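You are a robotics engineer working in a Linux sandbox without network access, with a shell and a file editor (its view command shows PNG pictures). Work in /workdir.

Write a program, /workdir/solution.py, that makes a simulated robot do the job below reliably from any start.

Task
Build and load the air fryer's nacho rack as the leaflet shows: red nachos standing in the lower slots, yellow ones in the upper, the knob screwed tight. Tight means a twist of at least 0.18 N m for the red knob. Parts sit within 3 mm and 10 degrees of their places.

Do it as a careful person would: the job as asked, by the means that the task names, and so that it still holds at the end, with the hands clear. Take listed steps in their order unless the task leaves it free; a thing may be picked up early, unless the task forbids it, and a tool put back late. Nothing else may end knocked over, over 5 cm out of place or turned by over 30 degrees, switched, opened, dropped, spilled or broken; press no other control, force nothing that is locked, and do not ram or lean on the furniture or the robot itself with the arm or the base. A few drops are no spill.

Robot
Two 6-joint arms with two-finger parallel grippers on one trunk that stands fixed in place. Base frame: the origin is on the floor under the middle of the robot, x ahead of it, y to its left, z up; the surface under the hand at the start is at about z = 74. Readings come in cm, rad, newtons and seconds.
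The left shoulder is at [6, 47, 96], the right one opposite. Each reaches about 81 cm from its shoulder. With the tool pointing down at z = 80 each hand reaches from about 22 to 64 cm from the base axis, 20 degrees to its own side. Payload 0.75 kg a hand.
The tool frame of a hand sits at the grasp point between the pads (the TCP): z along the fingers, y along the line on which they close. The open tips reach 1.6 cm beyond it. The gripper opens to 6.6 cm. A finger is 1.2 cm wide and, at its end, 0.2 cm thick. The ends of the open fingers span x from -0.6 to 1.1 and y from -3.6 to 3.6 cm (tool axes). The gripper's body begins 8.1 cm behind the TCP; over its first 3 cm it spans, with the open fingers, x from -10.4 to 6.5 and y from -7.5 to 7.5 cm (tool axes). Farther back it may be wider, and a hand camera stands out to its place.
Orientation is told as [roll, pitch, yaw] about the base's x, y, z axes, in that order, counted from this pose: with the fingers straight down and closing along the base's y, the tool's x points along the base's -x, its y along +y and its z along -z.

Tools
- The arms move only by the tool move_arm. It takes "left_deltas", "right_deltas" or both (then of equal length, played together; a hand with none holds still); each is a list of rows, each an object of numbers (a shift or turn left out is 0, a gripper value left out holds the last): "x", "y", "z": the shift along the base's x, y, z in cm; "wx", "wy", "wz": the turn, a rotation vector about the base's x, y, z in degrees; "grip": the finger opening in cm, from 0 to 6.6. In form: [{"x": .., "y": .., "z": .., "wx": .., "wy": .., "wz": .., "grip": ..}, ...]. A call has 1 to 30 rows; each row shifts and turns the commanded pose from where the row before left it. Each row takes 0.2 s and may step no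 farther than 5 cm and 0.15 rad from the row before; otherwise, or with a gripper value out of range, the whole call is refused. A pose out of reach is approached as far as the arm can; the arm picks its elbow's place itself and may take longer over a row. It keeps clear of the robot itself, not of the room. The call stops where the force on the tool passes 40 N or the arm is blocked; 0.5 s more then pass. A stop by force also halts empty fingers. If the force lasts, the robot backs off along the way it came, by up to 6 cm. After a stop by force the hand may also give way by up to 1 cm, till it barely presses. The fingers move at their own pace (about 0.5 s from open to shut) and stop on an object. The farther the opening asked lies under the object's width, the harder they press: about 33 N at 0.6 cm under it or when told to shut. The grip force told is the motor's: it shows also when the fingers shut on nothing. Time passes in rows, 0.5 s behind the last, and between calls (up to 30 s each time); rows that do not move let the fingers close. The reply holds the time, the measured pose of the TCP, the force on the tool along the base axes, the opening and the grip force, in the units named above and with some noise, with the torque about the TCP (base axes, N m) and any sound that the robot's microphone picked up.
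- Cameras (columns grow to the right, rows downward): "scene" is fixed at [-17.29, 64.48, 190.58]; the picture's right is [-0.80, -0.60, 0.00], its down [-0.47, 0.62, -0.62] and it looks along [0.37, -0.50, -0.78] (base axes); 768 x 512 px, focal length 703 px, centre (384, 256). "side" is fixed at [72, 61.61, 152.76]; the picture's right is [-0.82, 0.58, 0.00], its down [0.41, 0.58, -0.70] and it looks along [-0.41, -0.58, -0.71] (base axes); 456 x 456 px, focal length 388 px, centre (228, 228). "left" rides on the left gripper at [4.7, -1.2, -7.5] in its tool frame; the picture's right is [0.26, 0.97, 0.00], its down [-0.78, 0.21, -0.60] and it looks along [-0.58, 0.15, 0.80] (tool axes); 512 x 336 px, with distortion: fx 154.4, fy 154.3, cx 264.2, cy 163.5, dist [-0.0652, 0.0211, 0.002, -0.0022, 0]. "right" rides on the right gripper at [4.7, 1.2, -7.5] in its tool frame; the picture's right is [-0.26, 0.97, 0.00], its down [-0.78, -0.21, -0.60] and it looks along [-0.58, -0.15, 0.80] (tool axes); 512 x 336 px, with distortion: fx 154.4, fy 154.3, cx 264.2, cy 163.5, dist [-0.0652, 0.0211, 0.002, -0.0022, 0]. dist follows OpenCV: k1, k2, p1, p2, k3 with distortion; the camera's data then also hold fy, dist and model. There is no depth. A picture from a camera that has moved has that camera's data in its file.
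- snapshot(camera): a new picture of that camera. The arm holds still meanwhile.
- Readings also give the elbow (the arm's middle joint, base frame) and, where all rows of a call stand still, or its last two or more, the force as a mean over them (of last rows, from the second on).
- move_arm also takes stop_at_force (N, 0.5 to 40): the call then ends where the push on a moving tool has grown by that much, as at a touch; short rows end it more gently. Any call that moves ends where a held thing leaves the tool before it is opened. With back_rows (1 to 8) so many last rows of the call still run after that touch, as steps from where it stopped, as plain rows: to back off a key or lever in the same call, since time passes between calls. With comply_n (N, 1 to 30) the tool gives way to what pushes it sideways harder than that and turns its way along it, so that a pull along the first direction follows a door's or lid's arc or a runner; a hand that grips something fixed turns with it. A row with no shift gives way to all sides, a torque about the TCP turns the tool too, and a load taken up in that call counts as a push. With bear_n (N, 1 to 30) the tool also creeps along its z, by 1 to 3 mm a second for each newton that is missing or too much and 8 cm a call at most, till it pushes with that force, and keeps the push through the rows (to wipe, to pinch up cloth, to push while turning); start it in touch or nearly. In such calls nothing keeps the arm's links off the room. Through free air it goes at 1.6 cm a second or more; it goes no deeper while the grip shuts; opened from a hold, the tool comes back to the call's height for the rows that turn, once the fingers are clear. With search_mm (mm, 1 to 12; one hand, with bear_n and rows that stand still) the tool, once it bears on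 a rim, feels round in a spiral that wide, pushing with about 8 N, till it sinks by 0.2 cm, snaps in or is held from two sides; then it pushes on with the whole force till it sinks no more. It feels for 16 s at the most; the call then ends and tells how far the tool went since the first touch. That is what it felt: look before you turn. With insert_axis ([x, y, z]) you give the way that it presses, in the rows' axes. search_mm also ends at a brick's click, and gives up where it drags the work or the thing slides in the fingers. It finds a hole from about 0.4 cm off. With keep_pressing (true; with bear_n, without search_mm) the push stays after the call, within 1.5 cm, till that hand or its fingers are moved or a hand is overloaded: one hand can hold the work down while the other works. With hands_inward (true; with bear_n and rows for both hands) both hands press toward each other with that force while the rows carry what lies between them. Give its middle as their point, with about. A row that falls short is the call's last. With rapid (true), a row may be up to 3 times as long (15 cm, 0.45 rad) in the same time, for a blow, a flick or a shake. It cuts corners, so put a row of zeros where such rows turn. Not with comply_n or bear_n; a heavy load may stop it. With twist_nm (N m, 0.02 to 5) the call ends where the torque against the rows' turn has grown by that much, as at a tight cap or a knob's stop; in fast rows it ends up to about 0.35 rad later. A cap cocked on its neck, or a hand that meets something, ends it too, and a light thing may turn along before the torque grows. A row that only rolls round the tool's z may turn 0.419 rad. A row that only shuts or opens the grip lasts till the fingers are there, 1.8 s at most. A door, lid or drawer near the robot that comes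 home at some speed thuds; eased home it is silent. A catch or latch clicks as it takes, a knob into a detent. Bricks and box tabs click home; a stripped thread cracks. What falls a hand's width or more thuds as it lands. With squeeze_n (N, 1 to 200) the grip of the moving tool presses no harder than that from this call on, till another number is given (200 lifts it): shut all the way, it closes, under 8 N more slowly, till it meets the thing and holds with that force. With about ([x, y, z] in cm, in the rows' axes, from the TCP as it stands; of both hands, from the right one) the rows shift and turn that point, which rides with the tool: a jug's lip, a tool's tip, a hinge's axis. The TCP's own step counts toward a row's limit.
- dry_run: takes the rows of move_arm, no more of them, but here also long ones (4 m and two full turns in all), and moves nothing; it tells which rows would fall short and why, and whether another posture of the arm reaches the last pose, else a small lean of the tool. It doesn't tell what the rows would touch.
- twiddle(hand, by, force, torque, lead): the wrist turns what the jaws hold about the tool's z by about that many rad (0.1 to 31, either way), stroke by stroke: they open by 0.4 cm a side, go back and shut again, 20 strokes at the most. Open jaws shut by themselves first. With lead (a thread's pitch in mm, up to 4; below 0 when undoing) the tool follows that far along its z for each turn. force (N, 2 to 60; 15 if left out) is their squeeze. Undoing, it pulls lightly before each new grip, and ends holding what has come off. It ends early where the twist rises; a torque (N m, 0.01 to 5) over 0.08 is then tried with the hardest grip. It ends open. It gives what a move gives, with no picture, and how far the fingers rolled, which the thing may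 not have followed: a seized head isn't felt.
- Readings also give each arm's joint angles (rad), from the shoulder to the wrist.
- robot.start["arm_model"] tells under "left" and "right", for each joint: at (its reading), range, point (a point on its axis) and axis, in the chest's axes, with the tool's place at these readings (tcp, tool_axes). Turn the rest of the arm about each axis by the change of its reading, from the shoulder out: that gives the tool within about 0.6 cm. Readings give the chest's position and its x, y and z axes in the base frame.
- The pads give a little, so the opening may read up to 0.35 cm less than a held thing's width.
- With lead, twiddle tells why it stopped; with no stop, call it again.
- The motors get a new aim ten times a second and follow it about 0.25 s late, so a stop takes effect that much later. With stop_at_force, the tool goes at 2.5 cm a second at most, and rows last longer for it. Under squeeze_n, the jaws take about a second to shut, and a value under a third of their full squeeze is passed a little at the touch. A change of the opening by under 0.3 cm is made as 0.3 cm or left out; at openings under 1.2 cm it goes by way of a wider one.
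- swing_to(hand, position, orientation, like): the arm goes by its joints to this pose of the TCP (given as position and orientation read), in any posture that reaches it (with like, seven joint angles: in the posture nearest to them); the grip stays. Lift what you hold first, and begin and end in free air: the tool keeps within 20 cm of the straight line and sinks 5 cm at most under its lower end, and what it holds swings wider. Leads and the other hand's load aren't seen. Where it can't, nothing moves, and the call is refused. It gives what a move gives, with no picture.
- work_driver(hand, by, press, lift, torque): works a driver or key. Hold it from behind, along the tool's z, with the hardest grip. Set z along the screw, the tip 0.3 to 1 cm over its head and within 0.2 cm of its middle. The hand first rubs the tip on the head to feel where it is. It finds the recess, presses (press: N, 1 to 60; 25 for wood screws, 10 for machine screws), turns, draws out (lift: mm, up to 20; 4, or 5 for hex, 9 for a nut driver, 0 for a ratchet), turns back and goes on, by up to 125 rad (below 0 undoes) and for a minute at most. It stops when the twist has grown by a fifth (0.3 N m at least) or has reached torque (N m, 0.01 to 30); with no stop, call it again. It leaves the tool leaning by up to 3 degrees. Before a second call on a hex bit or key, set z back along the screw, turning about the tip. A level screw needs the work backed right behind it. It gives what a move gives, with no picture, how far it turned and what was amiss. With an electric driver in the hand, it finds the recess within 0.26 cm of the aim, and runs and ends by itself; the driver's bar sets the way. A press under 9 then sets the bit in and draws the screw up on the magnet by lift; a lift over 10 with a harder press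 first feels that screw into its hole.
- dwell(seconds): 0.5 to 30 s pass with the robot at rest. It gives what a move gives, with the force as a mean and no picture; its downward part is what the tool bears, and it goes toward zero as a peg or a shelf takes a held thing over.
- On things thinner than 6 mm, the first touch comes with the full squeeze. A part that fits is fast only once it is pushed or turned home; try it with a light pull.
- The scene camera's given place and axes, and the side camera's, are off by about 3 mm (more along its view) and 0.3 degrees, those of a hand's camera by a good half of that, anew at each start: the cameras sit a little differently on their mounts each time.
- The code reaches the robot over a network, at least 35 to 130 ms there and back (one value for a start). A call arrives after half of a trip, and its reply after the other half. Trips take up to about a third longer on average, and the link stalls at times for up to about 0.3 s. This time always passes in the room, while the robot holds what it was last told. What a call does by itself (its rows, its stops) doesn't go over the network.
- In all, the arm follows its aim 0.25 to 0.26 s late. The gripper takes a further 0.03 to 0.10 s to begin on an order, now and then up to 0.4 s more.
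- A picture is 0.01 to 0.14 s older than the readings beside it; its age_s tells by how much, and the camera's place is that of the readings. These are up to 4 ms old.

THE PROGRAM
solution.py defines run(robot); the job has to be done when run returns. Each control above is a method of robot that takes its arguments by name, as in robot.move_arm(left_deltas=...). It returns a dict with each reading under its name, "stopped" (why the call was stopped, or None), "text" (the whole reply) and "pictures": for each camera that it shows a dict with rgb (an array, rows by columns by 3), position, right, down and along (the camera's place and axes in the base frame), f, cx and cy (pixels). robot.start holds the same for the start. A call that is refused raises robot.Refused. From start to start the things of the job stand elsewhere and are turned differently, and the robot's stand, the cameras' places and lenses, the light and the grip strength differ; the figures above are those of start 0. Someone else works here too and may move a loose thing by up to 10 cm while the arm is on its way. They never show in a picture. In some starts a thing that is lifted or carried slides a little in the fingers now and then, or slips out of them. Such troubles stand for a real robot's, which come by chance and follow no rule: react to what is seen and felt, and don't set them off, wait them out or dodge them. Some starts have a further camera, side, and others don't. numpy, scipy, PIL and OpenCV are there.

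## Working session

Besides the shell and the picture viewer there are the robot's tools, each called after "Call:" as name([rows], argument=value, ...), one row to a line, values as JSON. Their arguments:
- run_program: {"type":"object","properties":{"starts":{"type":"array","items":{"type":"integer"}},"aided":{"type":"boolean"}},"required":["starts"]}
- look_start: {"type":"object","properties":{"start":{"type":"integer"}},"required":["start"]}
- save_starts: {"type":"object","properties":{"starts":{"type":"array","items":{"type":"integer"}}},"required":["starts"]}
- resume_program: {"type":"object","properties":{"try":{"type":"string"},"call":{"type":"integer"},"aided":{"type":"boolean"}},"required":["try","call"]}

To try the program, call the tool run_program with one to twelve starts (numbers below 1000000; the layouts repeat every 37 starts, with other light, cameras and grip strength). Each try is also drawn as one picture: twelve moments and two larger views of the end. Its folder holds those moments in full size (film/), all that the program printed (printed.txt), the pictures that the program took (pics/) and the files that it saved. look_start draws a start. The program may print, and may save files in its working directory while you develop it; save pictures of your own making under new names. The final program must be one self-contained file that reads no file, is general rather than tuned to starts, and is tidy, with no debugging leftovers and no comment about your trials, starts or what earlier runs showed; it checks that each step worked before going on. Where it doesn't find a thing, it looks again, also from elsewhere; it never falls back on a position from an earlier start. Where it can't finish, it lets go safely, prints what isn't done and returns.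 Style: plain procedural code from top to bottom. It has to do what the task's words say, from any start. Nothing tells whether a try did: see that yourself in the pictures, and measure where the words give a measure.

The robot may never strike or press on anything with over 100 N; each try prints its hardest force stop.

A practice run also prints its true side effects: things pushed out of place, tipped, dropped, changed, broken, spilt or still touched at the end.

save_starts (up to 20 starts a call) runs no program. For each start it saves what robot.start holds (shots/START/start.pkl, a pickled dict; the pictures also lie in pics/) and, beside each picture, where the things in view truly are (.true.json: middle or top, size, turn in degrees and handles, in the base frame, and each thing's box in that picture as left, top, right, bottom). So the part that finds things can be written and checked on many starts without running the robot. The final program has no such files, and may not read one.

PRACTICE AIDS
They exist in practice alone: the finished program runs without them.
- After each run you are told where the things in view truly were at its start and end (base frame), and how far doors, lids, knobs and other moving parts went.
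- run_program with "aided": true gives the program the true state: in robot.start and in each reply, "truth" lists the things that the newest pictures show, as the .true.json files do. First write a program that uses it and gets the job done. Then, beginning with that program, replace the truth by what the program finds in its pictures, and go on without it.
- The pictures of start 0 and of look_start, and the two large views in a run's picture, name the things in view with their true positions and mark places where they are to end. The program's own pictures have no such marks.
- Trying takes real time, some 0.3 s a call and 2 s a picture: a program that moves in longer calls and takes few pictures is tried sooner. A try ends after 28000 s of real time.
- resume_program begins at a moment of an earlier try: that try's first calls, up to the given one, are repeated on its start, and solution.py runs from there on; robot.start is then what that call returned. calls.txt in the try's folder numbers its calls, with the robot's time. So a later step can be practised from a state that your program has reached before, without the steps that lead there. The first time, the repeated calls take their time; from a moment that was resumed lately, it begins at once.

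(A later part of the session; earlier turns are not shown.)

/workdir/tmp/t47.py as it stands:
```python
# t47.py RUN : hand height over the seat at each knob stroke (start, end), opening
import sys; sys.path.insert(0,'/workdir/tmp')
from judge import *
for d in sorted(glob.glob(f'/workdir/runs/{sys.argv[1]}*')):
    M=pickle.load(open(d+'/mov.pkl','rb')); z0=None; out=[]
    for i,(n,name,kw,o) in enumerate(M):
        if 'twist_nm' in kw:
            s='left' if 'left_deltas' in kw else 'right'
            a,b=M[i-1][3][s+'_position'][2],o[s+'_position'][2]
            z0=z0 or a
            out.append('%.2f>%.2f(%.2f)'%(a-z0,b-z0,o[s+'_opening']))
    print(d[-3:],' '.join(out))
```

Call:
run_program(starts=[261,270,265,273,276,269,279,280,283,284,287,288], aided=true)

```text
start 261: the program ran to its end; ended at 1812 s after 1267 calls; force stops 0; side effects: none; picture: runs/061_start261/film.png
truly, at the start (base frame, cm): black drip pan middle [47.0, -8.0, 79.1], turned -90.0 degrees; round slotted rack middle [40.6, 16.1, 75.0], turned -87.0 degrees; round slotted rack middle [39.8, -27.9, 75.0], turned -75.0 degrees; black riser middle [32.1, -9.8, 75.8], turned 14.0 degrees; red chilli nacho middle [40.9, 31.9, 77.5], turned -90.0 degrees; red chilli nacho middle [47.1, 31.9, 77.5], turned -90.0 degrees; red chilli nacho middle [50.2, 31.9, 77.5], turned -90.0 degrees; red chilli nacho middle [59.5, 31.8, 77.5], turned -90.0 degrees; red chilli nacho middle [33.7, -46.8, 77.5], turned -84.0 degrees; red chilli nacho middle [42.9, -45.8, 77.5], turned -84.0 degrees; red chilli nacho middle [46.0, -45.5, 77.5], turned -84.0 degrees; red chilli nacho middle [52.2, -44.8, 77.5], turned -84.0 degrees; yellow corn nacho middle [44.0, 31.9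, 77.5], turned -90.0 degrees; yellow corn nacho middle [53.3, 31.9, 77.5], turned -90.0 degrees; yellow corn nacho middle [56.4, 31.8, 77.5], turned -90.0 degrees; yellow corn nacho middle [62.6, 31.8, 77.5], turned -90.0 degrees
truly, at the end (base frame, cm): black drip pan middle [34.2, -3.5, 79.1], turned -88.0 degrees; round slotted rack middle [34.3, -3.5, 81.8], turned -88.0 degrees; round slotted rack middle [34.3, -3.5, 76.1], turned -88.0 degrees; black riser middle [34.2, -3.5, 79.0], turned 18.0 degrees; red chilli nacho middle [30.4, 0.1, 77.7], turned -43.0 degrees; red chilli nacho middle [34.1, 1.7, 77.7], turned -87.0 degrees; red chilli nacho middle [29.0, -3.6, 77.7], turned 2.0 degrees; red chilli nacho middle [37.8, 0.3, 77.7], turned -133.0 degrees; red chilli nacho middle [30.6, -7.5, 77.7], turned 48.0 degrees; red chilli nacho middle [34.4, -8.7, 77.7], turned 92.0 degrees; red chilli nacho middle [39.4, -3.3, 77.7], turned 2.0 degrees; red chilli nacho middle [38.1, -7.1, 77.7], turned -43.0 degrees; yellow corn nacho middle [30.3, 0.2, 83.4], turned -43.0 degrees; yellow corn nacho middle [34.1, 1.8, 83.4], turned -88.0 degrees; yellow corn nacho middle [28.9, -3.7, 83.4], turned 2.0 degrees; yellow corn nacho middle [37.9, 0.3, 83.4], turned -133.0 degrees
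STOPPED 340 stopped in row 1 (left hand): the held thing left the tool; the comman
STOPPED 536 stopped in row 1 (right hand): the held thing left the tool; the comma
STOPPED 741 stopped in row 1 (right hand): the held thing left the tool; the comma
STOPPED 942 stopped in row 18 (right hand): the torque grew by the amount asked; t
STOPPED 1107 stopped in row 1 (right hand): the held thing left the tool; the comma
STOPPED 1163 stopped in row 1 (right hand): the held thing left the tool; the comma
STOPPED 1213 stopped in row 3 (right hand): the held thing left the tool; the comma

start 270: the program ran to its end; ended at 1660 s after 1181 calls; force stops 0; side effects: none; picture: runs/061_start270/film.png
truly, at the start (base frame, cm): black drip pan middle [47.0, -3.0, 79.1], turned -90.0 degrees; round slotted rack middle [37.5, 16.5, 75.0], turned -78.0 degrees; round slotted rack middle [39.9, -23.0, 75.0], turned -90.0 degrees; black riser middle [54.4, 11.8, 75.8], turned 12.0 degrees; red chilli nacho middle [35.2, 36.3, 77.5], turned -100.0 degrees; red chilli nacho middle [41.3, 35.2, 77.5], turned -100.0 degrees; red chilli nacho middle [44.3, 34.6, 77.5], turned -100.0 degrees; red chilli nacho middle [53.5, 33.0, 77.5], turned -100.0 degrees; red chilli nacho middle [35.9, -42.0, 77.5], turned -83.0 degrees; red chilli nacho middle [45.2, -40.8, 77.5], turned -83.0 degrees; red chilli nacho middle [48.2, -40.5, 77.5], turned -83.0 degrees; red chilli nacho middle [54.4, -39.7, 77.5], turned -83.0 degrees; yellow corn nacho middle [38.2, 35.7, 77.5], turned -100.0 degrees; yellow corn nacho middle [47.4, 34.1, 77.5], turned -100.0 degrees; yellow corn nacho middle [50.4, 33.5, 77.5], turned -100.0 degrees; yellow corn nacho middle [56.5, 32.4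, 77.5], turned -100.0 degrees
truly, at the end (base frame, cm): black drip pan middle [33.0, -3.7, 79.1], turned -88.0 degrees; round slotted rack middle [33.0, -3.6, 81.8], turned -88.0 degrees; round slotted rack middle [33.1, -3.7, 76.1], turned -87.0 degrees; black riser middle [33.0, -3.7, 79.0], turned -9.0 degrees; red chilli nacho middle [29.1, -0.2, 77.7], turned -42.0 degrees; red chilli nacho middle [32.8, 1.6, 77.7], turned -87.0 degrees; red chilli nacho middle [27.8, -3.9, 77.7], turned 3.0 degrees; red chilli nacho middle [36.6, 0.2, 77.7], turned -132.0 degrees; red chilli nacho middle [29.5, -7.6, 77.7], turned -133.0 degrees; red chilli nacho middle [33.3, -8.8, 77.7], turned -87.0 degrees; red chilli nacho middle [37.0, -7.3, 77.7], turned -42.0 degrees; red chilli nacho middle [38.4, -3.4, 77.7], turned -176.0 degrees; yellow corn nacho middle [29.2, 0.0, 83.4], turned -43.0 degrees; yellow corn nacho middle [32.9, 1.7, 83.4], turned -89.0 degrees; yellow corn nacho middle [27.7, -3.8, 83.4], turned 2.0 degrees; yellow corn nacho middle [36.6, 0.3, 83.4], turned -133.0 degrees
STOPPED 321 stopped in row 3 (left hand): the held thing left the tool; the comman
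STOPPED 558 stopped in row 3 (right hand): the held thing left the tool; the comma
STOPPED 869 stopped in row 15 (right hand): the torque grew by the amount asked; t
STOPPED 950 stopped in row 3 (left hand): the held thing left the tool; the comman
STOPPED 975 stopped in row 1 (left hand): the held thing left the tool; the comman

start 265: the program ran to its end; ended at 1910 s after 1369 calls; force stops 0; side effects: none; picture: runs/061_start265/film.png
truly, at the start (base frame, cm): black drip pan middle [57.0, 2.0, 79.1], turned -90.0 degrees; round slotted rack middle [49.8, 22.8, 75.0], turned -85.0 degrees; round slotted rack middle [47.5, -17.5, 75.0], turned -78.0 degrees; black riser middle [65.5, 14.7, 75.8], turned -154.0 degrees; red chilli nacho middle [57.9, 38.8, 77.5], turned -93.0 degrees; red chilli nacho middle [60.9, 38.6, 77.5], turned -93.0 degrees; red chilli nacho middle [70.2, 38.1, 77.5], turned -93.0 degrees; red chilli nacho middle [40.5, -36.2, 77.5], turned -84.0 degrees; red chilli nacho middle [49.8, -35.2, 77.5], turned -84.0 degrees; red chilli nacho middle [52.8, -34.9, 77.5], turned -84.0 degrees; red chilli nacho middle [59.0, -34.3, 77.5], turned -84.0 degrees; yellow corn nacho middle [54.8, 39.0, 77.5], turned -93.0 degrees; yellow corn nacho middle [64.0, 38.4, 77.5], turned -93.0 degrees; yellow corn nacho middle [67.1, 38.2, 77.5], turned -93.0 degrees; yellow corn nacho middle [73.3, 37.9, 77.5], turned -93.0 degrees; yellow corn nacho middle [37.4, -36.6, 77.5], turned -84.0 degrees
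truly, at the end (base frame, cm): black drip pan middle [42.0, 5.6, 79.1], turned -98.0 degrees; round slotted rack middle [41.9, 5.6, 76.1], turned -99.0 degrees; round slotted rack middle [41.9, 5.6, 81.8], turned -100.0 degrees; black riser middle [41.9, 5.6, 79.0], turned -173.0 degrees; red chilli nacho middle [46.2, 8.8, 77.7], turned -144.0 degrees; red chilli nacho middle [47.1, 4.8, 77.7], turned -10.0 degrees; red chilli nacho middle [45.0, 1.5, 77.7], turned -54.0 degrees; red chilli nacho middle [38.8, 9.9, 77.7], turned -54.0 degrees; red chilli nacho middle [41.1, 0.5, 77.7], turned -99.0 degrees; red chilli nacho middle [36.7, 6.5, 77.7], turned -9.0 degrees; red chilli nacho middle [37.5, 2.5, 77.7], turned -143.0 degrees; yellow corn nacho middle [42.9, 10.8, 83.4], turned -99.0 degrees; yellow corn nacho middle [46.3, 8.6, 83.4], turned 37.0 degrees; yellow corn nacho middle [47.2, 4.7, 83.4], turned -10.0 degrees; yellow corn nacho middle [45.0, 1.3, 83.4], turned -54.0 degrees; yellow corn nacho middle [38.9, 9.9, 83.4], turned -55.0 degrees
STOPPED 1021 stopped in row 15 (left hand): the torque grew by the amount asked; th
STOPPED 1120 stopped in row 1 (right hand): the held thing left the tool; the comma
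STOPPED 1172 stopped in row 1 (right hand): the held thing left the tool; the comma
STOPPED 1199 stopped in row 1 (left hand): the held thing left the tool; the comman
STOPPED 1226 stopped in row 1 (left hand): the held thing left the tool; the comman
STOPPED 1281 stopped in row 1 (left hand): the held thing left the tool; the comman

start 273: the program ran to its end; ended at 1888 s after 1306 calls; force stops 0; side effects: none; picture: runs/061_start273/film.png
truly, at the start (base frame, cm): black drip pan middle [57.0, -3.0, 79.1], turned -90.0 degrees; round slotted rack middle [48.2, 18.3, 75.0], turned -70.0 degrees; round slotted rack middle [48.2, -23.1, 75.0], turned -80.0 degrees; black riser middle [40.3, -6.3, 75.8], turned 48.0 degrees; red chilli nacho middle [43.5, 37.8, 77.5], turned -96.0 degrees; red chilli nacho middle [49.7, 37.2, 77.5], turned -96.0 degrees; red chilli nacho middle [52.8, 36.9, 77.5], turned -96.0 degrees; red chilli nacho middle [62.0, 36.0, 77.5], turned -96.0 degrees; red chilli nacho middle [47.8, -41.2, 77.5], turned -86.0 degrees; red chilli nacho middle [57.1, -40.6, 77.5], turned -86.0 degrees; red chilli nacho middle [60.2, -40.4, 77.5], turned -86.0 degrees; red chilli nacho middle [66.4, -40.0, 77.5], turned -86.0 degrees; yellow corn nacho middle [46.6, 37.5, 77.5], turned -96.0 degrees; yellow corn nacho middle [55.9, 36.6, 77.5], turned -96.0 degrees; yellow corn nacho middle [58.9, 36.3, 77.5], turned -96.0 degrees; yellow corn nacho middle [65.1, 35.6, 77.5], turned -96.0 degrees
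truly, at the end (base frame, cm): black drip pan middle [39.5, 4.9, 79.1], turned -124.0 degrees; round slotted rack middle [39.5, 4.9, 76.1], turned -124.0 degrees; round slotted rack middle [39.5, 4.9, 81.8], turned -34.0 degrees; black riser middle [39.6, 4.9, 79.0], turned 60.0 degrees; red chilli nacho middle [38.5, 10.0, 77.7], turned -79.0 degrees; red chilli nacho middle [42.5, 9.3, 77.7], turned -123.0 degrees; red chilli nacho middle [44.6, 5.9, 77.7], turned 11.0 degrees; red chilli nacho middle [44.0, 1.8, 77.7], turned -34.0 degrees; red chilli nacho middle [35.2, 7.7, 77.7], turned 146.0 degrees; red chilli nacho middle [34.3, 3.9, 77.7], turned -169.0 degrees; red chilli nacho middle [40.2, -0.4, 77.7], turned -79.0 degrees; red chilli nacho middle [36.5, 0.4, 77.7], turned -124.0 degrees; yellow corn nacho middle [38.6, 10.2, 83.4], turned -79.0 degrees; yellow corn nacho middle [44.9, 6.0, 83.4], turned 11.0 degrees; yellow corn nacho middle [42.5, 9.4, 83.4], turned -124.0 degrees; yellow corn nacho middle [43.9, 1.9, 83.4], turned -34.0 degrees
STOPPED 93 stopped in row 16 (right hand): the held thing left the tool; the comm
DROPPED 93 0.95 [47.85 -0.73 82.91]
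STOPPED 970 stopped in row 18 (left hand): the torque grew by the amount asked; th
STOPPED 1050 stopped in row 1 (right hand): the held thing left the tool; the comma
STOPPED 1128 stopped in row 1 (left hand): the held thing left the tool; the comman
STOPPED 1157 stopped in row 1 (left hand): the held thing left the tool; the comman
STOPPED 1187 stopped in row 1 (left hand): the held thing left the tool; the comman

start 276: the program ran to its end; ended at 1682 s after 1165 calls; force stops 0; side effects: none; picture: runs/061_start276/film.png
truly, at the start (base frame, cm): black drip pan middle [52.0, -8.0, 79.1], turned -90.0 degrees; round slotted rack middle [42.7, 11.4, 75.0], turned -80.0 degrees; round slotted rack middle [44.2, -27.4, 75.0], turned -79.0 degrees; black riser middle [32.2, 25.2, 75.8], turned -170.0 degrees; red chilli nacho middle [37.5, 31.1, 77.5], turned -97.0 degrees; red chilli nacho middle [43.7, 30.3, 77.5], turned -97.0 degrees; red chilli nacho middle [46.8, 29.9, 77.5], turned -97.0 degrees; red chilli nacho middle [56.0, 28.8, 77.5], turned -97.0 degrees; red chilli nacho middle [38.0, -45.2, 77.5], turned -88.0 degrees; red chilli nacho middle [47.3, -44.9, 77.5], turned -88.0 degrees; red chilli nacho middle [50.4, -44.8, 77.5], turned -88.0 degrees; red chilli nacho middle [56.6, -44.6, 77.5], turned -88.0 degrees; yellow corn nacho middle [40.6, 30.7, 77.5], turned -97.0 degrees; yellow corn nacho middle [49.8, 29.6, 77.5], turned -97.0 degrees; yellow corn nacho middle [52.9, 29.2, 77.5], turned -97.0 degrees; yellow corn nacho middle [59.1, 28.4, 77.5], turned -97.0 degrees
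truly, at the end (base frame, cm): black drip pan middle [36.3, -6.9, 79.1], turned -87.0 degrees; round slotted rack middle [36.2, -6.8, 81.8], turned -88.0 degrees; round slotted rack middle [36.2, -6.9, 76.1], turned -88.0 degrees; black riser middle [36.2, -6.9, 79.0], turned 130.0 degrees; red chilli nacho middle [36.0, -1.6, 77.7], turned -87.0 degrees; red chilli nacho middle [32.7, -10.8, 77.7], turned -132.0 degrees; red chilli nacho middle [36.4, -12.2, 77.7], turned -87.0 degrees; red chilli nacho middle [30.9, -7.1, 77.7], turned -177.0 degrees; red chilli nacho middle [41.4, -6.7, 77.7], turned -178.0 degrees; red chilli nacho middle [40.1, -10.5, 77.7], turned -41.0 degrees; yellow corn nacho middle [39.8, -2.8, 83.4], turned -133.0 degrees; yellow corn nacho middle [36.1, -1.4, 83.4], turned -88.0 degrees; yellow corn nacho middle [32.6, -10.6, 83.4], turned -133.0 degrees; yellow corn nacho middle [32.3, -3.1, 83.4], turned -43.0 degrees; yellow corn nacho middle [36.4, -12.3, 83.4], turned -88.0 degrees; yellow corn nacho middle [41.5, -6.6, 83.4], turned -177.0 degrees
STOPPED 61 stopped in row 10 (right hand): the held thing left the tool; the comm
DROPPED 61 0.95 [46.65 -8.18 82.68]
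STOPPED 76 stopped in row 13 (right hand): the held thing left the tool; the comm
DROPPED 76 0.95 [42.46 -7.81 82.69]
STOPPED 454 stopped in row 1 (left hand): the held thing left the tool; the comman
STOPPED 539 stopped in row 3 (right hand): the held thing left the tool; the comma
STOPPED 847 stopped in row 13 (right hand): the torque grew by the amount asked; t
STOPPED 872 stopped in row 1 (left hand): the held thing left the tool; the comman
STOPPED 978 stopped in row 3 (right hand): the held thing left the tool; the comma
STOPPED 1003 stopped in row 1 (left hand): the held thing left the tool; the comman
STOPPED 1084 stopped in row 3 (right hand): the held thing left the tool; the comma
STOPPED 1148 stopped in row 1 (right hand): the held thing left the tool; the comma

start 269: the program ran to its end; ended at 1697 s after 1216 calls; force stops 0; side effects: none; picture: runs/061_start269/film.png
truly, at the start (base frame, cm): black drip pan middle [52.0, 2.0, 79.1], turned -90.0 degrees; round slotted rack middle [41.9, 22.6, 75.0], turned -75.0 degrees; round slotted rack middle [41.6, -18.1, 75.0], turned -5.0 degrees; black riser middle [32.6, 5.9, 75.8], turned 74.0 degrees; red chilli nacho middle [43.9, 42.6, 77.5], turned -100.0 degrees; red chilli nacho middle [50.0, 41.5, 77.5], turned -100.0 degrees; red chilli nacho middle [53.0, 41.0, 77.5], turned -100.0 degrees; red chilli nacho middle [62.2, 39.4, 77.5], turned -100.0 degrees; red chilli nacho middle [38.7, -33.0, 77.5], turned -97.0 degrees; red chilli nacho middle [47.9, -34.2, 77.5], turned -97.0 degrees; red chilli nacho middle [51.0, -34.6, 77.5], turned -97.0 degrees; red chilli nacho middle [57.2, -35.4, 77.5], turned -97.0 degrees; yellow corn nacho middle [46.9, 42.1, 77.5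], turned -100.0 degrees; yellow corn nacho middle [56.1, 40.5, 77.5], turned -100.0 degrees; yellow corn nacho middle [59.1, 39.9, 77.5], turned -100.0 degrees; yellow corn nacho middle [65.2, 38.9, 77.5], turned -100.0 degrees
truly, at the end (base frame, cm): black drip pan middle [36.3, -2.1, 79.1], turned -75.0 degrees; round slotted rack middle [36.3, -2.1, 81.8], turned -75.0 degrees; round slotted rack middle [36.3, -2.1, 76.1], turned 15.0 degrees; black riser middle [36.3, -2.1, 79.0], turned 79.0 degrees; red chilli nacho middle [34.9, 3.0, 77.7], turned 105.0 degrees; red chilli nacho middle [31.2, -3.5, 77.7], turned 15.0 degrees; red chilli nacho middle [31.6, 0.6, 77.7], turned 149.0 degrees; red chilli nacho middle [38.8, 2.4, 77.7], turned 62.0 degrees; red chilli nacho middle [33.6, -6.8, 77.7], turned -120.0 degrees; red chilli nacho middle [37.7, -7.3, 77.7], turned -75.0 degrees; red chilli nacho middle [40.8, -4.7, 77.7], turned 150.0 degrees; red chilli nacho middle [41.4, -0.8, 77.7], turned -165.0 degrees; yellow corn nacho middle [34.9, 3.1, 83.4], turned 105.0 degrees; yellow corn nacho middle [31.1, -3.5, 83.4], turned 15.0 degrees; yellow corn nacho middle [31.7, 0.6, 83.4], turned 151.0 degrees; yellow corn nacho middle [39.1, 2.5, 83.4], turned 60.0 degrees
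STOPPED 127 stopped in row 12 (left hand): the held thing left the tool; the comma
DROPPED 127 0.95 [45.21  1.62 82.92]
STOPPED 506 stopped in row 1 (left hand): the held thing left the tool; the comman
STOPPED 613 stopped in row 3 (right hand): the held thing left the tool; the comma
STOPPED 927 stopped in row 18 (right hand): the torque grew by the amount asked; t
STOPPED 980 stopped in row 1 (left hand): the held thing left the tool; the comman
STOPPED 1093 stopped in row 1 (right hand): the held thing left the tool; the comma
STOPPED 1119 stopped in row 1 (right hand): the held thing left the tool; the comma
STOPPED 1148 stopped in row 2 (right hand): the held thing left the tool; the comma

start 279: the program ran to its end; ended at 1860 s after 1322 calls; force stops 0; side effects: none; picture: runs/061_start279/film.png
truly, at the start (base frame, cm): black drip pan middle [57.0, -3.5, 79.1], turned -88.0 degrees; round slotted rack middle [45.4, 19.4, 75.0], turned -78.0 degrees; round slotted rack middle [46.8, -23.1, 75.0], turned 179.0 degrees; black riser middle [63.6, 21.4, 75.8], turned -149.0 degrees; red chilli nacho middle [47.4, 38.2, 77.5], turned -96.0 degrees; red chilli nacho middle [53.5, 37.6, 77.5], turned -96.0 degrees; red chilli nacho middle [56.6, 37.2, 77.5], turned -96.0 degrees; red chilli nacho middle [65.8, 36.2, 77.5], turned -96.0 degrees; red chilli nacho middle [49.4, -40.8, 77.5], turned -89.0 degrees; red chilli nacho middle [58.7, -40.7, 77.5], turned -89.0 degrees; red chilli nacho middle [61.8, -40.7, 77.5], turned -89.0 degrees; red chilli nacho middle [68.0, -40.6, 77.5], turned -89.0 degrees; yellow corn nacho middle [50.4, 37.9, 77.5], turned -96.0 degrees; yellow corn nacho middle [59.7, 36.9, 77.5], turned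 -96.0 degrees; yellow corn nacho middle [62.8, 36.5, 77.5], turned -96.0 degrees; yellow corn nacho middle [68.9, 35.9, 77.5], turned -96.0 degrees
truly, at the end (base frame, cm): black drip pan middle [41.3, -5.6, 79.1], turned -90.0 degrees; round slotted rack middle [41.3, -5.5, 81.8], turned -90.0 degrees; round slotted rack middle [41.3, -5.6, 76.1], turned 179.0 degrees; black riser middle [41.3, -5.6, 79.0], turned 172.0 degrees; red chilli nacho middle [37.7, -9.3, 77.7], turned -136.0 degrees; red chilli nacho middle [41.4, -0.4, 77.7], turned -91.0 degrees; red chilli nacho middle [41.3, -10.8, 77.7], turned -91.0 degrees; red chilli nacho middle [37.7, -1.9, 77.7], turned -46.0 degrees; red chilli nacho middle [36.0, -5.6, 77.7], turned -180.0 degrees; red chilli nacho middle [45.1, -9.4, 77.7], turned 135.0 degrees; red chilli nacho middle [46.8, -5.6, 77.7], turned 179.0 degrees; red chilli nacho middle [45.1, -2.0, 77.7], turned -136.0 degrees; yellow corn nacho middle [37.7, -9.3, 83.4], turned -135.0 degrees; yellow corn nacho middle [41.2, -0.3, 83.4], turned -90.0 degrees; yellow corn nacho middle [41.4, -10.9, 83.4], turned -89.0 degrees; yellow corn nacho middle [37.4, -1.8, 83.4], turned -45.0 degrees
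STOPPED 60 stopped in row 22 (right hand): the held thing left the tool; the comm
DROPPED 60 0.95 [41.46 -4.64 82.86]
STOPPED 386 stopped in row 2 (left hand): the held thing left the tool; the comman
STOPPED 994 stopped in row 17 (right hand): the torque grew by the amount asked; t
STOPPED 1096 stopped in row 1 (left hand): the held thing left the tool; the comman
STOPPED 1255 stopped in row 1 (right hand): the held thing left the tool; the comma

start 280: the program ran to its end; ended at 1866 s after 1307 calls; force stops 0; side effects: none; picture: runs/061_start280/film.png
truly, at the start (base frame, cm): black drip pan middle [52.0, -3.0, 79.1], turned -90.0 degrees; round slotted rack middle [56.6, 18.4, 75.0], turned 87.0 degrees; round slotted rack middle [49.7, -25.8, 75.0], turned -84.0 degrees; black riser middle [33.9, -18.0, 75.8], turned -101.0 degrees; red chilli nacho middle [37.5, 35.7, 77.5], turned -93.0 degrees; red chilli nacho middle [43.7, 35.4, 77.5], turned -93.0 degrees; red chilli nacho middle [46.8, 35.3, 77.5], turned -93.0 degrees; red chilli nacho middle [56.1, 34.8, 77.5], turned -93.0 degrees; red chilli nacho middle [41.6, -41.0, 77.5], turned -88.0 degrees; red chilli nacho middle [50.9, -40.8, 77.5], turned -88.0 degrees; red chilli nacho middle [54.0, -40.7, 77.5], turned -88.0 degrees; red chilli nacho middle [60.2, -40.5, 77.5], turned -88.0 degrees; yellow corn nacho middle [40.6, 35.5, 77.5], turned -93.0 degrees; yellow corn nacho middle [49.9, 35.1, 77.5], turned -93.0 degrees; yellow corn nacho middle [53.0, 35.0, 77.5], turned -93.0 degrees; yellow corn nacho middle [59.2, 34.7, 77.5], turned -93.0 degrees
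truly, at the end (base frame, cm): black drip pan middle [37.2, 2.5, 79.1], turned -87.0 degrees; round slotted rack middle [37.2, 2.4, 76.1], turned 93.0 degrees; round slotted rack middle [37.2, 2.5, 81.8], turned -87.0 degrees; black riser middle [37.2, 2.4, 79.0], turned -98.0 degrees; red chilli nacho middle [33.3, 6.0, 77.7], turned -42.0 degrees; red chilli nacho middle [36.9, 7.6, 77.7], turned -87.0 degrees; red chilli nacho middle [40.8, 6.4, 77.7], turned -131.0 degrees; red chilli nacho middle [42.5, 2.6, 77.7], turned 3.0 degrees; red chilli nacho middle [33.6, -1.4, 77.7], turned -133.0 degrees; red chilli nacho middle [37.4, -2.9, 77.7], turned -87.0 degrees; red chilli nacho middle [32.0, 2.2, 77.7], turned -177.0 degrees; red chilli nacho middle [41.1, -1.1, 77.7], turned -43.0 degrees; yellow corn nacho middle [37.0, 7.7, 83.4], turned -87.0 degrees; yellow corn nacho middle [40.6, 6.4, 83.4], turned -132.0 degrees; yellow corn nacho middle [42.6, 2.7, 83.4], turned 3.0 degrees; yellow corn nacho middle [41.2, -1.1, 83.4], turned -42.0 degrees
STOPPED 108 stopped in row 14 (right hand): the held thing left the tool; the comm
DROPPED 108 0.95 [43.76 -0.4  83.21]
STOPPED 595 stopped in row 3 (left hand): the held thing left the tool; the comman
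STOPPED 993 stopped in row 14 (left hand): the torque grew by the amount asked; th
STOPPED 1045 stopped in row 1 (right hand): the held thing left the tool; the comma
STOPPED 1206 stopped in row 1 (left hand): the held thing left the tool; the comman
STOPPED 1231 stopped in row 1 (left hand): the held thing left the tool; the comman

start 283: the program ran to its end; ended at 1950 s after 1368 calls; force stops 0; side effects: none; picture: runs/061_start283/film.png
truly, at the start (base frame, cm): black drip pan middle [57.0, -3.0, 79.1], turned -90.0 degrees; round slotted rack middle [49.2, 17.7, 75.0], turned -79.0 degrees; round slotted rack middle [45.0, -23.1, 75.0], turned -82.0 degrees; black riser middle [44.3, -4.5, 75.8], turned 32.0 degrees; red chilli nacho middle [42.8, 34.0, 77.5], turned -77.0 degrees; red chilli nacho middle [48.8, 35.4, 77.5], turned -77.0 degrees; red chilli nacho middle [51.9, 36.1, 77.5], turned -77.0 degrees; red chilli nacho middle [60.9, 38.3, 77.5], turned -77.0 degrees; red chilli nacho middle [48.4, -39.7, 77.5], turned -94.0 degrees; red chilli nacho middle [57.6, -40.3, 77.5], turned -94.0 degrees; red chilli nacho middle [60.7, -40.5, 77.5], turned -94.0 degrees; red chilli nacho middle [66.9, -40.9, 77.5], turned -94.0 degrees; yellow corn nacho middle [45.8, 34.7, 77.5], turned -77.0 degrees; yellow corn nacho middle [54.9, 36.8, 77.5], turned -77.0 degrees; yellow corn nacho middle [57.9, 37.6, 77.5], turned -77.0 degrees; yellow corn nacho middle [63.9, 39.0, 77.5], turned -77.0 degrees
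truly, at the end (base frame, cm): black drip pan middle [40.5, 5.2, 79.1], turned -96.0 degrees; round slotted rack middle [40.5, 5.3, 76.1], turned -96.0 degrees; round slotted rack middle [40.5, 5.3, 81.8], turned -96.0 degrees; black riser middle [40.6, 5.3, 79.0], turned 120.0 degrees; red chilli nacho middle [35.4, 5.8, 77.7], turned -6.0 degrees; red chilli nacho middle [44.7, 8.5, 77.7], turned 38.0 degrees; red chilli nacho middle [45.8, 4.6, 77.7], turned -6.0 degrees; red chilli nacho middle [43.7, 1.2, 77.7], turned -51.0 degrees; red chilli nacho middle [37.3, 9.3, 77.7], turned -52.0 degrees; red chilli nacho middle [39.9, 0.0, 77.7], turned -96.0 degrees; red chilli nacho middle [41.1, 10.6, 77.7], turned -96.0 degrees; red chilli nacho middle [36.4, 2.0, 77.7], turned -142.0 degrees; yellow corn nacho middle [41.0, 10.6, 83.4], turned -96.0 degrees; yellow corn nacho middle [44.8, 8.6, 83.4], turned 38.0 degrees; yellow corn nacho middle [45.8, 4.6, 83.4], turned -7.0 degrees; yellow corn nacho middle [43.7, 1.3, 83.4], turned -51.0 degrees
STOPPED 128 stopped in row 17 (right hand): the held thing left the tool; the comm
DROPPED 128 0.95 [45.61 -0.98 82.79]
STOPPED 452 stopped in row 1 (right hand): the held thing left the tool; the comma
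STOPPED 529 stopped in row 1 (left hand): the held thing left the tool; the comman
STOPPED 642 stopped in row 1 (left hand): the held thing left the tool; the comman
STOPPED 1010 stopped in row 17 (left hand): the torque grew by the amount asked; th
STOPPED 1059 stopped in row 1 (right hand): the held thing left the tool; the comma
STOPPED 1156 stopped in row 1 (left hand): the held thing left the tool; the comman
STOPPED 1217 stopped in row 1 (left hand): the held thing left the tool; the comman
STOPPED 1245 stopped in row 1 (left hand): the held thing left the tool; the comman
STOPPED 1297 stopped in row 1 (left hand): the held thing left the tool; the comman

start 284: the program ran to its end; ended at 1909 s after 1315 calls; force stops 0; side effects: none; picture: runs/061_start284/film.png
truly, at the start (base frame, cm): black drip pan middle [47.0, 7.0, 79.1], turned -90.0 degrees; round slotted rack middle [37.2, 29.7, 75.0], turned -77.0 degrees; round slotted rack middle [37.5, -12.5, 75.0], turned -78.0 degrees; black riser middle [62.9, 3.2, 75.8], turned 137.0 degrees; red chilli nacho middle [33.5, 48.1, 77.5], turned -96.0 degrees; red chilli nacho middle [39.6, 47.4, 77.5], turned -96.0 degrees; red chilli nacho middle [42.7, 47.1, 77.5], turned -96.0 degrees; red chilli nacho middle [52.0, 46.2, 77.5], turned -96.0 degrees; red chilli nacho middle [41.1, -28.7, 77.5], turned -87.0 degrees; red chilli nacho middle [50.4, -28.2, 77.5], turned -87.0 degrees; red chilli nacho middle [53.5, -28.1, 77.5], turned -87.0 degrees; red chilli nacho middle [59.7, -27.8, 77.5], turned -87.0 degrees; yellow corn nacho middle [36.5, 47.7, 77.5], turned -96.0 degrees; yellow corn nacho middle [45.8, 46.8, 77.5], turned -96.0 degrees; yellow corn nacho middle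 [48.9, 46.5, 77.5], turned -96.0 degrees; yellow corn nacho middle [55.0, 45.9, 77.5], turned -96.0 degrees
truly, at the end (base frame, cm): black drip pan middle [32.4, 5.2, 79.1], turned -84.0 degrees; round slotted rack middle [32.4, 5.2, 76.1], turned -83.0 degrees; round slotted rack middle [32.4, 5.2, 81.8], turned -84.0 degrees; black riser middle [32.4, 5.1, 79.0], turned 104.0 degrees; red chilli nacho middle [36.6, 1.9, 77.7], turned 142.0 degrees; red chilli nacho middle [31.8, 10.4, 77.7], turned 97.0 degrees; red chilli nacho middle [37.7, 5.8, 77.7], turned -173.0 degrees; red chilli nacho middle [35.7, 9.3, 77.7], turned 53.0 degrees; red chilli nacho middle [28.4, 8.3, 77.7], turned -38.0 degrees; red chilli nacho middle [33.1, 0.0, 77.7], turned -83.0 degrees; red chilli nacho middle [27.2, 4.6, 77.7], turned -173.0 degrees; red chilli nacho middle [29.2, 1.0, 77.7], turned -128.0 degrees; yellow corn nacho middle [28.2, 8.5, 83.4], turned 141.0 degrees; yellow corn nacho middle [31.9, 10.4, 83.4], turned 97.0 degrees; yellow corn nacho middle [37.7, 5.8, 83.4], turned -174.0 degrees; yellow corn nacho middle [35.8, 9.2, 83.4], turned 51.0 degrees
STOPPED 360 stopped in row 1 (right hand): the held thing left the tool; the comma
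STOPPED 445 stopped in row 1 (right hand): the held thing left the tool; the comma
STOPPED 473 stopped in row 1 (left hand): the held thing left the tool; the comman
STOPPED 695 stopped in row 1 (left hand): the held thing left the tool; the comman
STOPPED 996 stopped in row 12 (left hand): the torque grew by the amount asked; th
STOPPED 1192 stopped in row 1 (left hand): the held thing left the tool; the comman
STOPPED 1223 stopped in row 1 (left hand): the held thing left the tool; the comman
STOPPED 1251 stopped in row 1 (left hand): the held thing left the tool; the comman

start 287: the program ran to its end; ended at 1536 s after 1101 calls; force stops 0; side effects: none; picture: runs/061_start287/film.png
truly, at the start (base frame, cm): black drip pan middle [47.0, 7.0, 79.1], turned -90.0 degrees; round slotted rack middle [39.1, 27.8, 75.0], turned -88.0 degrees; round slotted rack middle [38.1, -13.4, 75.0], turned -73.0 degrees; black riser middle [61.1, 2.8, 75.8], turned -131.0 degrees; red chilli nacho middle [41.8, 43.7, 77.5], turned -79.0 degrees; red chilli nacho middle [47.9, 44.9, 77.5], turned -79.0 degrees; red chilli nacho middle [50.9, 45.5, 77.5], turned -79.0 degrees; red chilli nacho middle [60.1, 47.2, 77.5], turned -79.0 degrees; red chilli nacho middle [35.4, -29.8, 77.5], turned -90.0 degrees; red chilli nacho middle [44.7, -29.8, 77.5], turned -90.0 degrees; red chilli nacho middle [47.8, -29.8, 77.5], turned -90.0 degrees; red chilli nacho middle [54.0, -29.8, 77.5], turned -90.0 degrees; yellow corn nacho middle [44.8, 44.3, 77.5], turned -79.0 degrees; yellow corn nacho middle [54.0, 46.0, 77.5], turned -79.0 degrees; yellow corn nacho middle [57.0, 46.6, 77.5], turned -79.0 degrees; yellow corn nacho middle [63.1, 47.8, 77.5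], turned -79.0 degrees
truly, at the end (base frame, cm): black drip pan middle [32.0, 4.6, 79.1], turned -87.0 degrees; round slotted rack middle [32.0, 4.6, 76.1], turned -87.0 degrees; round slotted rack middle [32.0, 4.6, 81.8], turned -87.0 degrees; black riser middle [32.0, 4.5, 79.0], turned -116.0 degrees; red chilli nacho middle [28.1, 8.1, 77.7], turned -42.0 degrees; red chilli nacho middle [31.7, 9.9, 77.7], turned -86.0 degrees; red chilli nacho middle [37.3, 4.9, 77.7], turned 2.0 degrees; red chilli nacho middle [28.6, 0.7, 77.7], turned -130.0 degrees; red chilli nacho middle [32.3, -0.7, 77.7], turned -87.0 degrees; red chilli nacho middle [26.8, 4.3, 77.7], turned -177.0 degrees; red chilli nacho middle [35.9, 1.1, 77.7], turned -42.0 degrees; yellow corn nacho middle [27.9, 8.2, 83.4], turned -41.0 degrees; yellow corn nacho middle [31.7, 9.9, 83.4], turned -86.0 degrees; yellow corn nacho middle [37.3, 4.9, 83.4], turned 3.0 degrees; yellow corn nacho middle [35.4, 8.5, 83.4], turned -131.0 degrees; yellow corn nacho middle [28.5, 0.7, 83.4], turned -132.0 degrees
STOPPED 628 stopped in row 1 (left hand): the held thing left the tool; the comman
STOPPED 815 stopped in row 19 (left hand): the torque grew by the amount asked; th
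STOPPED 869 stopped in row 1 (right hand): the held thing left the tool; the comma
STOPPED 926 stopped in row 1 (right hand): the held thing left the tool; the comma
STOPPED 955 stopped in row 1 (left hand): the held thing left the tool; the comman
STOPPED 986 stopped in row 1 (left hand): the held thing left the tool; the comman
STOPPED 1010 stopped in row 1 (left hand): the held thing left the tool; the comman
STOPPED 1037 stopped in row 1 (left hand): the held thing left the tool; the comman

start 288: the program ran to its end; ended at 1754 s after 1290 calls; force stops 1, the hardest at 40 N; side effects: none; picture: runs/061_start288/film.png
truly, at the start (base frame, cm): black drip pan middle [47.0, -3.0, 79.1], turned -90.0 degrees; round slotted rack middle [37.0, 17.1, 75.0], turned -75.0 degrees; round slotted rack middle [38.2, -22.4, 75.0], turned -80.0 degrees; black riser middle [61.7, 1.4, 75.8], turned 47.0 degrees; red chilli nacho middle [36.2, 38.0, 77.5], turned -101.0 degrees; red chilli nacho middle [42.3, 36.8, 77.5], turned -101.0 degrees; red chilli nacho middle [45.4, 36.2, 77.5], turned -101.0 degrees; red chilli nacho middle [54.5, 34.5, 77.5], turned -101.0 degrees; red chilli nacho middle [37.0, -38.0, 77.5], turned -91.0 degrees; red chilli nacho middle [46.3, -38.2, 77.5], turned -91.0 degrees; red chilli nacho middle [49.4, -38.3, 77.5], turned -91.0 degrees; red chilli nacho middle [55.6, -38.4, 77.5], turned -91.0 degrees; yellow corn nacho middle [39.3, 37.4, 77.5], turned -101.0 degrees; yellow corn nacho middle [48.4, 35.7, 77.5], turned -101.0 degrees; yellow corn nacho middle [51.5, 35.1, 77.5], turned -101.0 degrees; yellow corn nacho middle [57.6, 33.9, 77.5], turned -101.0 degrees
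truly, at the end (base frame, cm): black drip pan middle [35.5, -2.9, 79.1], turned -95.0 degrees; round slotted rack middle [35.5, -2.9, 81.8], turned -95.0 degrees; round slotted rack middle [35.5, -2.9, 76.1], turned -96.0 degrees; black riser middle [35.5, -3.0, 79.0], turned 8.0 degrees; red chilli nacho middle [32.1, 1.2, 77.7], turned -51.0 degrees; red chilli nacho middle [36.0, 2.3, 77.7], turned -97.0 degrees; red chilli nacho middle [30.1, -2.3, 77.7], turned -6.0 degrees; red chilli nacho middle [39.5, 0.4, 77.7], turned -141.0 degrees; red chilli nacho middle [31.3, -6.2, 77.7], turned -141.0 degrees; red chilli nacho middle [34.9, -8.1, 77.7], turned -96.0 degrees; red chilli nacho middle [40.8, -3.5, 77.7], turned 174.0 degrees; red chilli nacho middle [38.7, -7.0, 77.7], turned -51.0 degrees; yellow corn nacho middle [32.1, 1.3, 83.4], turned -50.0 degrees; yellow corn nacho middle [36.0, 2.5, 83.4], turned -95.0 degrees; yellow corn nacho middle [30.2, -2.3, 83.4], turned -5.0 degrees; yellow corn nacho middle [39.6, 0.6, 83.4], turned -141.0 degrees
STOPPED 371 stopped in row 1 (left hand): the force on the tool passed its limit a
STOPPED 606 stopped in row 1 (right hand): the held thing left the tool; the comma
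STOPPED 686 stopped in row 1 (right hand): the held thing left the tool; the comma
STOPPED 1053 stopped in row 18 (right hand): the torque grew by the amount asked; t
STOPPED 1127 stopped in row 1 (left hand): the held thing left the tool; the comman
STOPPED 1155 stopped in row 1 (left hand): the held thing left the tool; the comman
STOPPED 1209 stopped in row 1 (right hand): the held thing left the tool; the comma
STOPPED 1236 stopped in row 1 (right hand): the held thing left the tool; the comma
STOPPED 1261 stopped in row 1 (right hand): the held thing left the tool; the comma
```

```bash
cd /workdir && python3 tmp/judge.py 061 | cut -c1-260; python3 tmp/t47.py 061; for d in runs/061_*; do echo $d $(grep -c MISSED $d/out.txt) $(grep -c "NOT IN" $d/out.txt) $(grep -c SLID $d/out.txt) $(grep -c wiggle $d/out.txt) $(grep "^The\|^Not" $d/out.txt | cut -c1-100); done
```

```text
start261 12 worst 0.20 {} |5| |6| |7|
start265 14 worst 3.21 {'y7': [0.12, 0.23, 3.2, 0.0]} |5| |6| |7|
start269 12 worst 0.18 {} |5| |6| |7|
start270 12 worst 0.21 {} |5| |6| |7|
start273 12 worst 0.32 {'r1': [0.05, -0.32, 0.0, 9.0]} |5| 
      866 +r1 wiggle<sink<set_knob<screw_knob |6| |7|
start276 12 worst 0.13 {} |5| |6| |7|
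start279 12 worst 0.22 {} |5| |6| |7|
start280 12 worst 0.15 {} |5| |6| |7|
start283 12 worst 0.18 {} |5| |6| |7|
start284 12 worst 0.24 {} |5| |6| |7|
start287 12 worst 0.17 {} |5| |6| |7|
start288 12 worst 0.14 {} |5| |6| |7|
261 0.00>-0.04(2.65) -0.17>-0.31(2.63) -0.31>-0.50(2.60) -0.50>-0.67(2.58) -0.81>-0.99(2.49) -0.71>-0.82(2.58) -0.60>-0.71(2.63) -0.39>-0.49(2.65) -0.44>-0.55(2.65)
265 0.00>-0.10(2.68) -0.05>-0.21(2.65) -0.28>-0.47(2.65) -0.52>-0.73(2.65) -0.91>-1.01(2.57) -0.64>-0.69(2.65) -0.62>-0.70(2.65) -0.41>-0.52(2.65) -0.31>-0.32(2.65)
269 0.00>-0.12(2.65) 0.15>-0.05(2.65) -0.73>-0.88(2.57) -0.38>-0.55(2.65) -0.33>-0.46(2.61) -0.45>-0.55(2.65) -0.79>-0.94(2.65) -1.11>-1.25(2.54) -0.64>-0.71(2.65)
270 0.00>-0.13(2.65) -0.08>-0.28(2.65) -0.36>-0.70(2.55) -0.62>-0.72(2.58) -0.71>-0.81(2.58) -0.79>-0.96(2.55) -0.64>-0.77(2.65) -0.65>-0.79(2.65) -0.65>-0.76(2.69)
273 0.00>-0.08(2.65) -0.21>-0.32(2.65) -0.35>-0.45(2.61) -0.61>-0.73(2.57) -0.71>-0.84(2.57) -0.40>-0.51(2.65) -0.59>-0.70(2.65) -0.72>-0.96(2.61) -0.68>-0.72(2.65)
276 0.00>-0.09(2.64) -0.17>-0.34(2.64) -0.59>-0.72(2.55) -0.78>-0.89(2.53) -0.97>-1.15(2.46) -0.71>-1.14(2.49) -0.94>-1.02(2.53) -0.86>-1.21(2.53) -0.74>-0.83(2.64)
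279 0.00>-0.08(2.67) 0.34>0.16(2.65) -0.63>-0.75(2.56) -0.75>-0.84(2.56) -0.42>-0.50(2.64) -0.43>-0.52(2.64) -0.28>-0.38(2.64) -0.21>-0.34(2.64) -0.07>-0.10(2.61)
280 0.00>-0.05(2.64) 0.58>0.47(2.58) -0.36>-0.50(2.64) -0.25>-0.40(2.64) -0.75>-0.93(2.56) -0.43>-0.56(2.64) -0.83>-0.98(2.58) -0.79>-0.89(2.64) -1.06>-1.10(2.58)
283 0.00>-0.09(2.64) 0.12>0.01(2.64) 0.48>0.42(2.59) 0.03>-0.04(2.64) 0.19>0.11(2.64) -0.54>-0.63(2.64) -0.21>-0.33(2.64) -0.24>-0.32(2.64) -0.07>-0.16(2.64)
284 0.00>-0.08(2.56) -0.07>-0.21(2.54) -0.16>-0.31(2.52) -0.06>-0.25(2.54) -0.22>-0.43(2.52) -0.40>-0.62(2.48) -0.39>-0.52(2.54) -0.25>-0.33(2.64) -0.38>-0.38(2.64)
287 0.00>-0.05(2.67) -0.03>-0.16(2.64) 0.01>-0.14(2.64) -0.28>-0.40(2.64) -0.53>-0.63(2.64) -0.78>-0.88(2.58) -0.45>-0.56(2.64) -0.61>-0.71(2.64) -0.71>-0.78(2.64)
288 0.00>-0.09(2.64) -0.41>-0.52(2.56) -0.47>-0.63(2.55) -0.52>-0.73(2.53) -0.79>-0.98(2.48) -0.57>-0.65(2.64) -0.66>-0.76(2.64) -0.93>-1.03(2.55) -0.58>-0.66(2.63)
runs/061_start261 0 1 3 1 The red nachos stand within 1.0 mm of their slots' middles; 0 of them lean. The knob bears a twist of 0.28 N m. The yellow nachos stand within 1.4 mm of their slots' middles; 0 of them lean.
runs/061_start265 0 0 1 0 The red nachos stand within 1.4 mm of their slots' middles; 0 of them lean. The knob bears a twist of 0.33 N m. The yellow nachos stand within 1.1 mm of their slots' middles; 0 of them lean.
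runs/061_start269 0 0 0 0 The red nachos stand within 1.3 mm of their slots' middles; 0 of them lean. The knob bears a twist of 0.28 N m. The yellow nachos stand within 1.4 mm of their slots' middles; 0 of them lean.
runs/061_start270 0 1 1 0 The red nachos stand within 1.2 mm of their slots' middles; 0 of them lean. The knob bears a twist of 0.28 N m. The yellow nachos stand within 1.1 mm of their slots' middles; 0 of them lean.
runs/061_start273 0 0 0 1 The red nachos stand within 1.1 mm of their slots' middles; 0 of them lean. The knob bears a twist of 0.27 N m. The yellow nachos stand within 0.9 mm of their slots' middles; 0 of them lean.
runs/061_start276 0 0 0 1 The red nachos stand within 1.2 mm of their slots' middles; 0 of them lean. The knob bears a twist of 0.28 N m. The yellow nachos stand within 1.4 mm of their slots' middles; 0 of them lean.
runs/061_start279 0 0 0 1 The red nachos stand within 1.1 mm of their slots' middles; 0 of them lean. The knob bears a twist of 0.27 N m. The yellow nachos stand within 1.1 mm of their slots' middles; 0 of them lean.
runs/061_start280 1 2 2 4 The red nachos stand within 1.0 mm of their slots' middles; 0 of them lean. The knob bears a twist of 0.29 N m. The yellow nachos stand within 1.2 mm of their slots' middles; 0 of them lean.
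runs/061_start283 0 1 1 0 The red nachos stand within 1.4 mm of their slots' middles; 0 of them lean. The knob bears a twist of 0.31 N m. The yellow nachos stand within 1.1 mm of their slots' middles; 0 of them lean.
runs/061_start284 0 0 0 3 The red nachos stand within 1.1 mm of their slots' middles; 0 of them lean. The knob bears a twist of 0.29 N m. The yellow nachos stand within 1.0 mm of their slots' middles; 0 of them lean.
runs/061_start287 0 0 0 0 The red nachos stand within 1.0 mm of their slots' middles; 0 of them lean. The knob bears a twist of 0.36 N m. The yellow nachos stand within 1.0 mm of their slots' middles; 0 of them lean.
runs/061_start288 0 1 1 0 The red nachos stand within 1.4 mm of their slots' middles; 0 of them lean. The knob bears a twist of 0.30 N m. The yellow nachos stand within 1.3 mm of their slots' middles; 0 of them lean.
```

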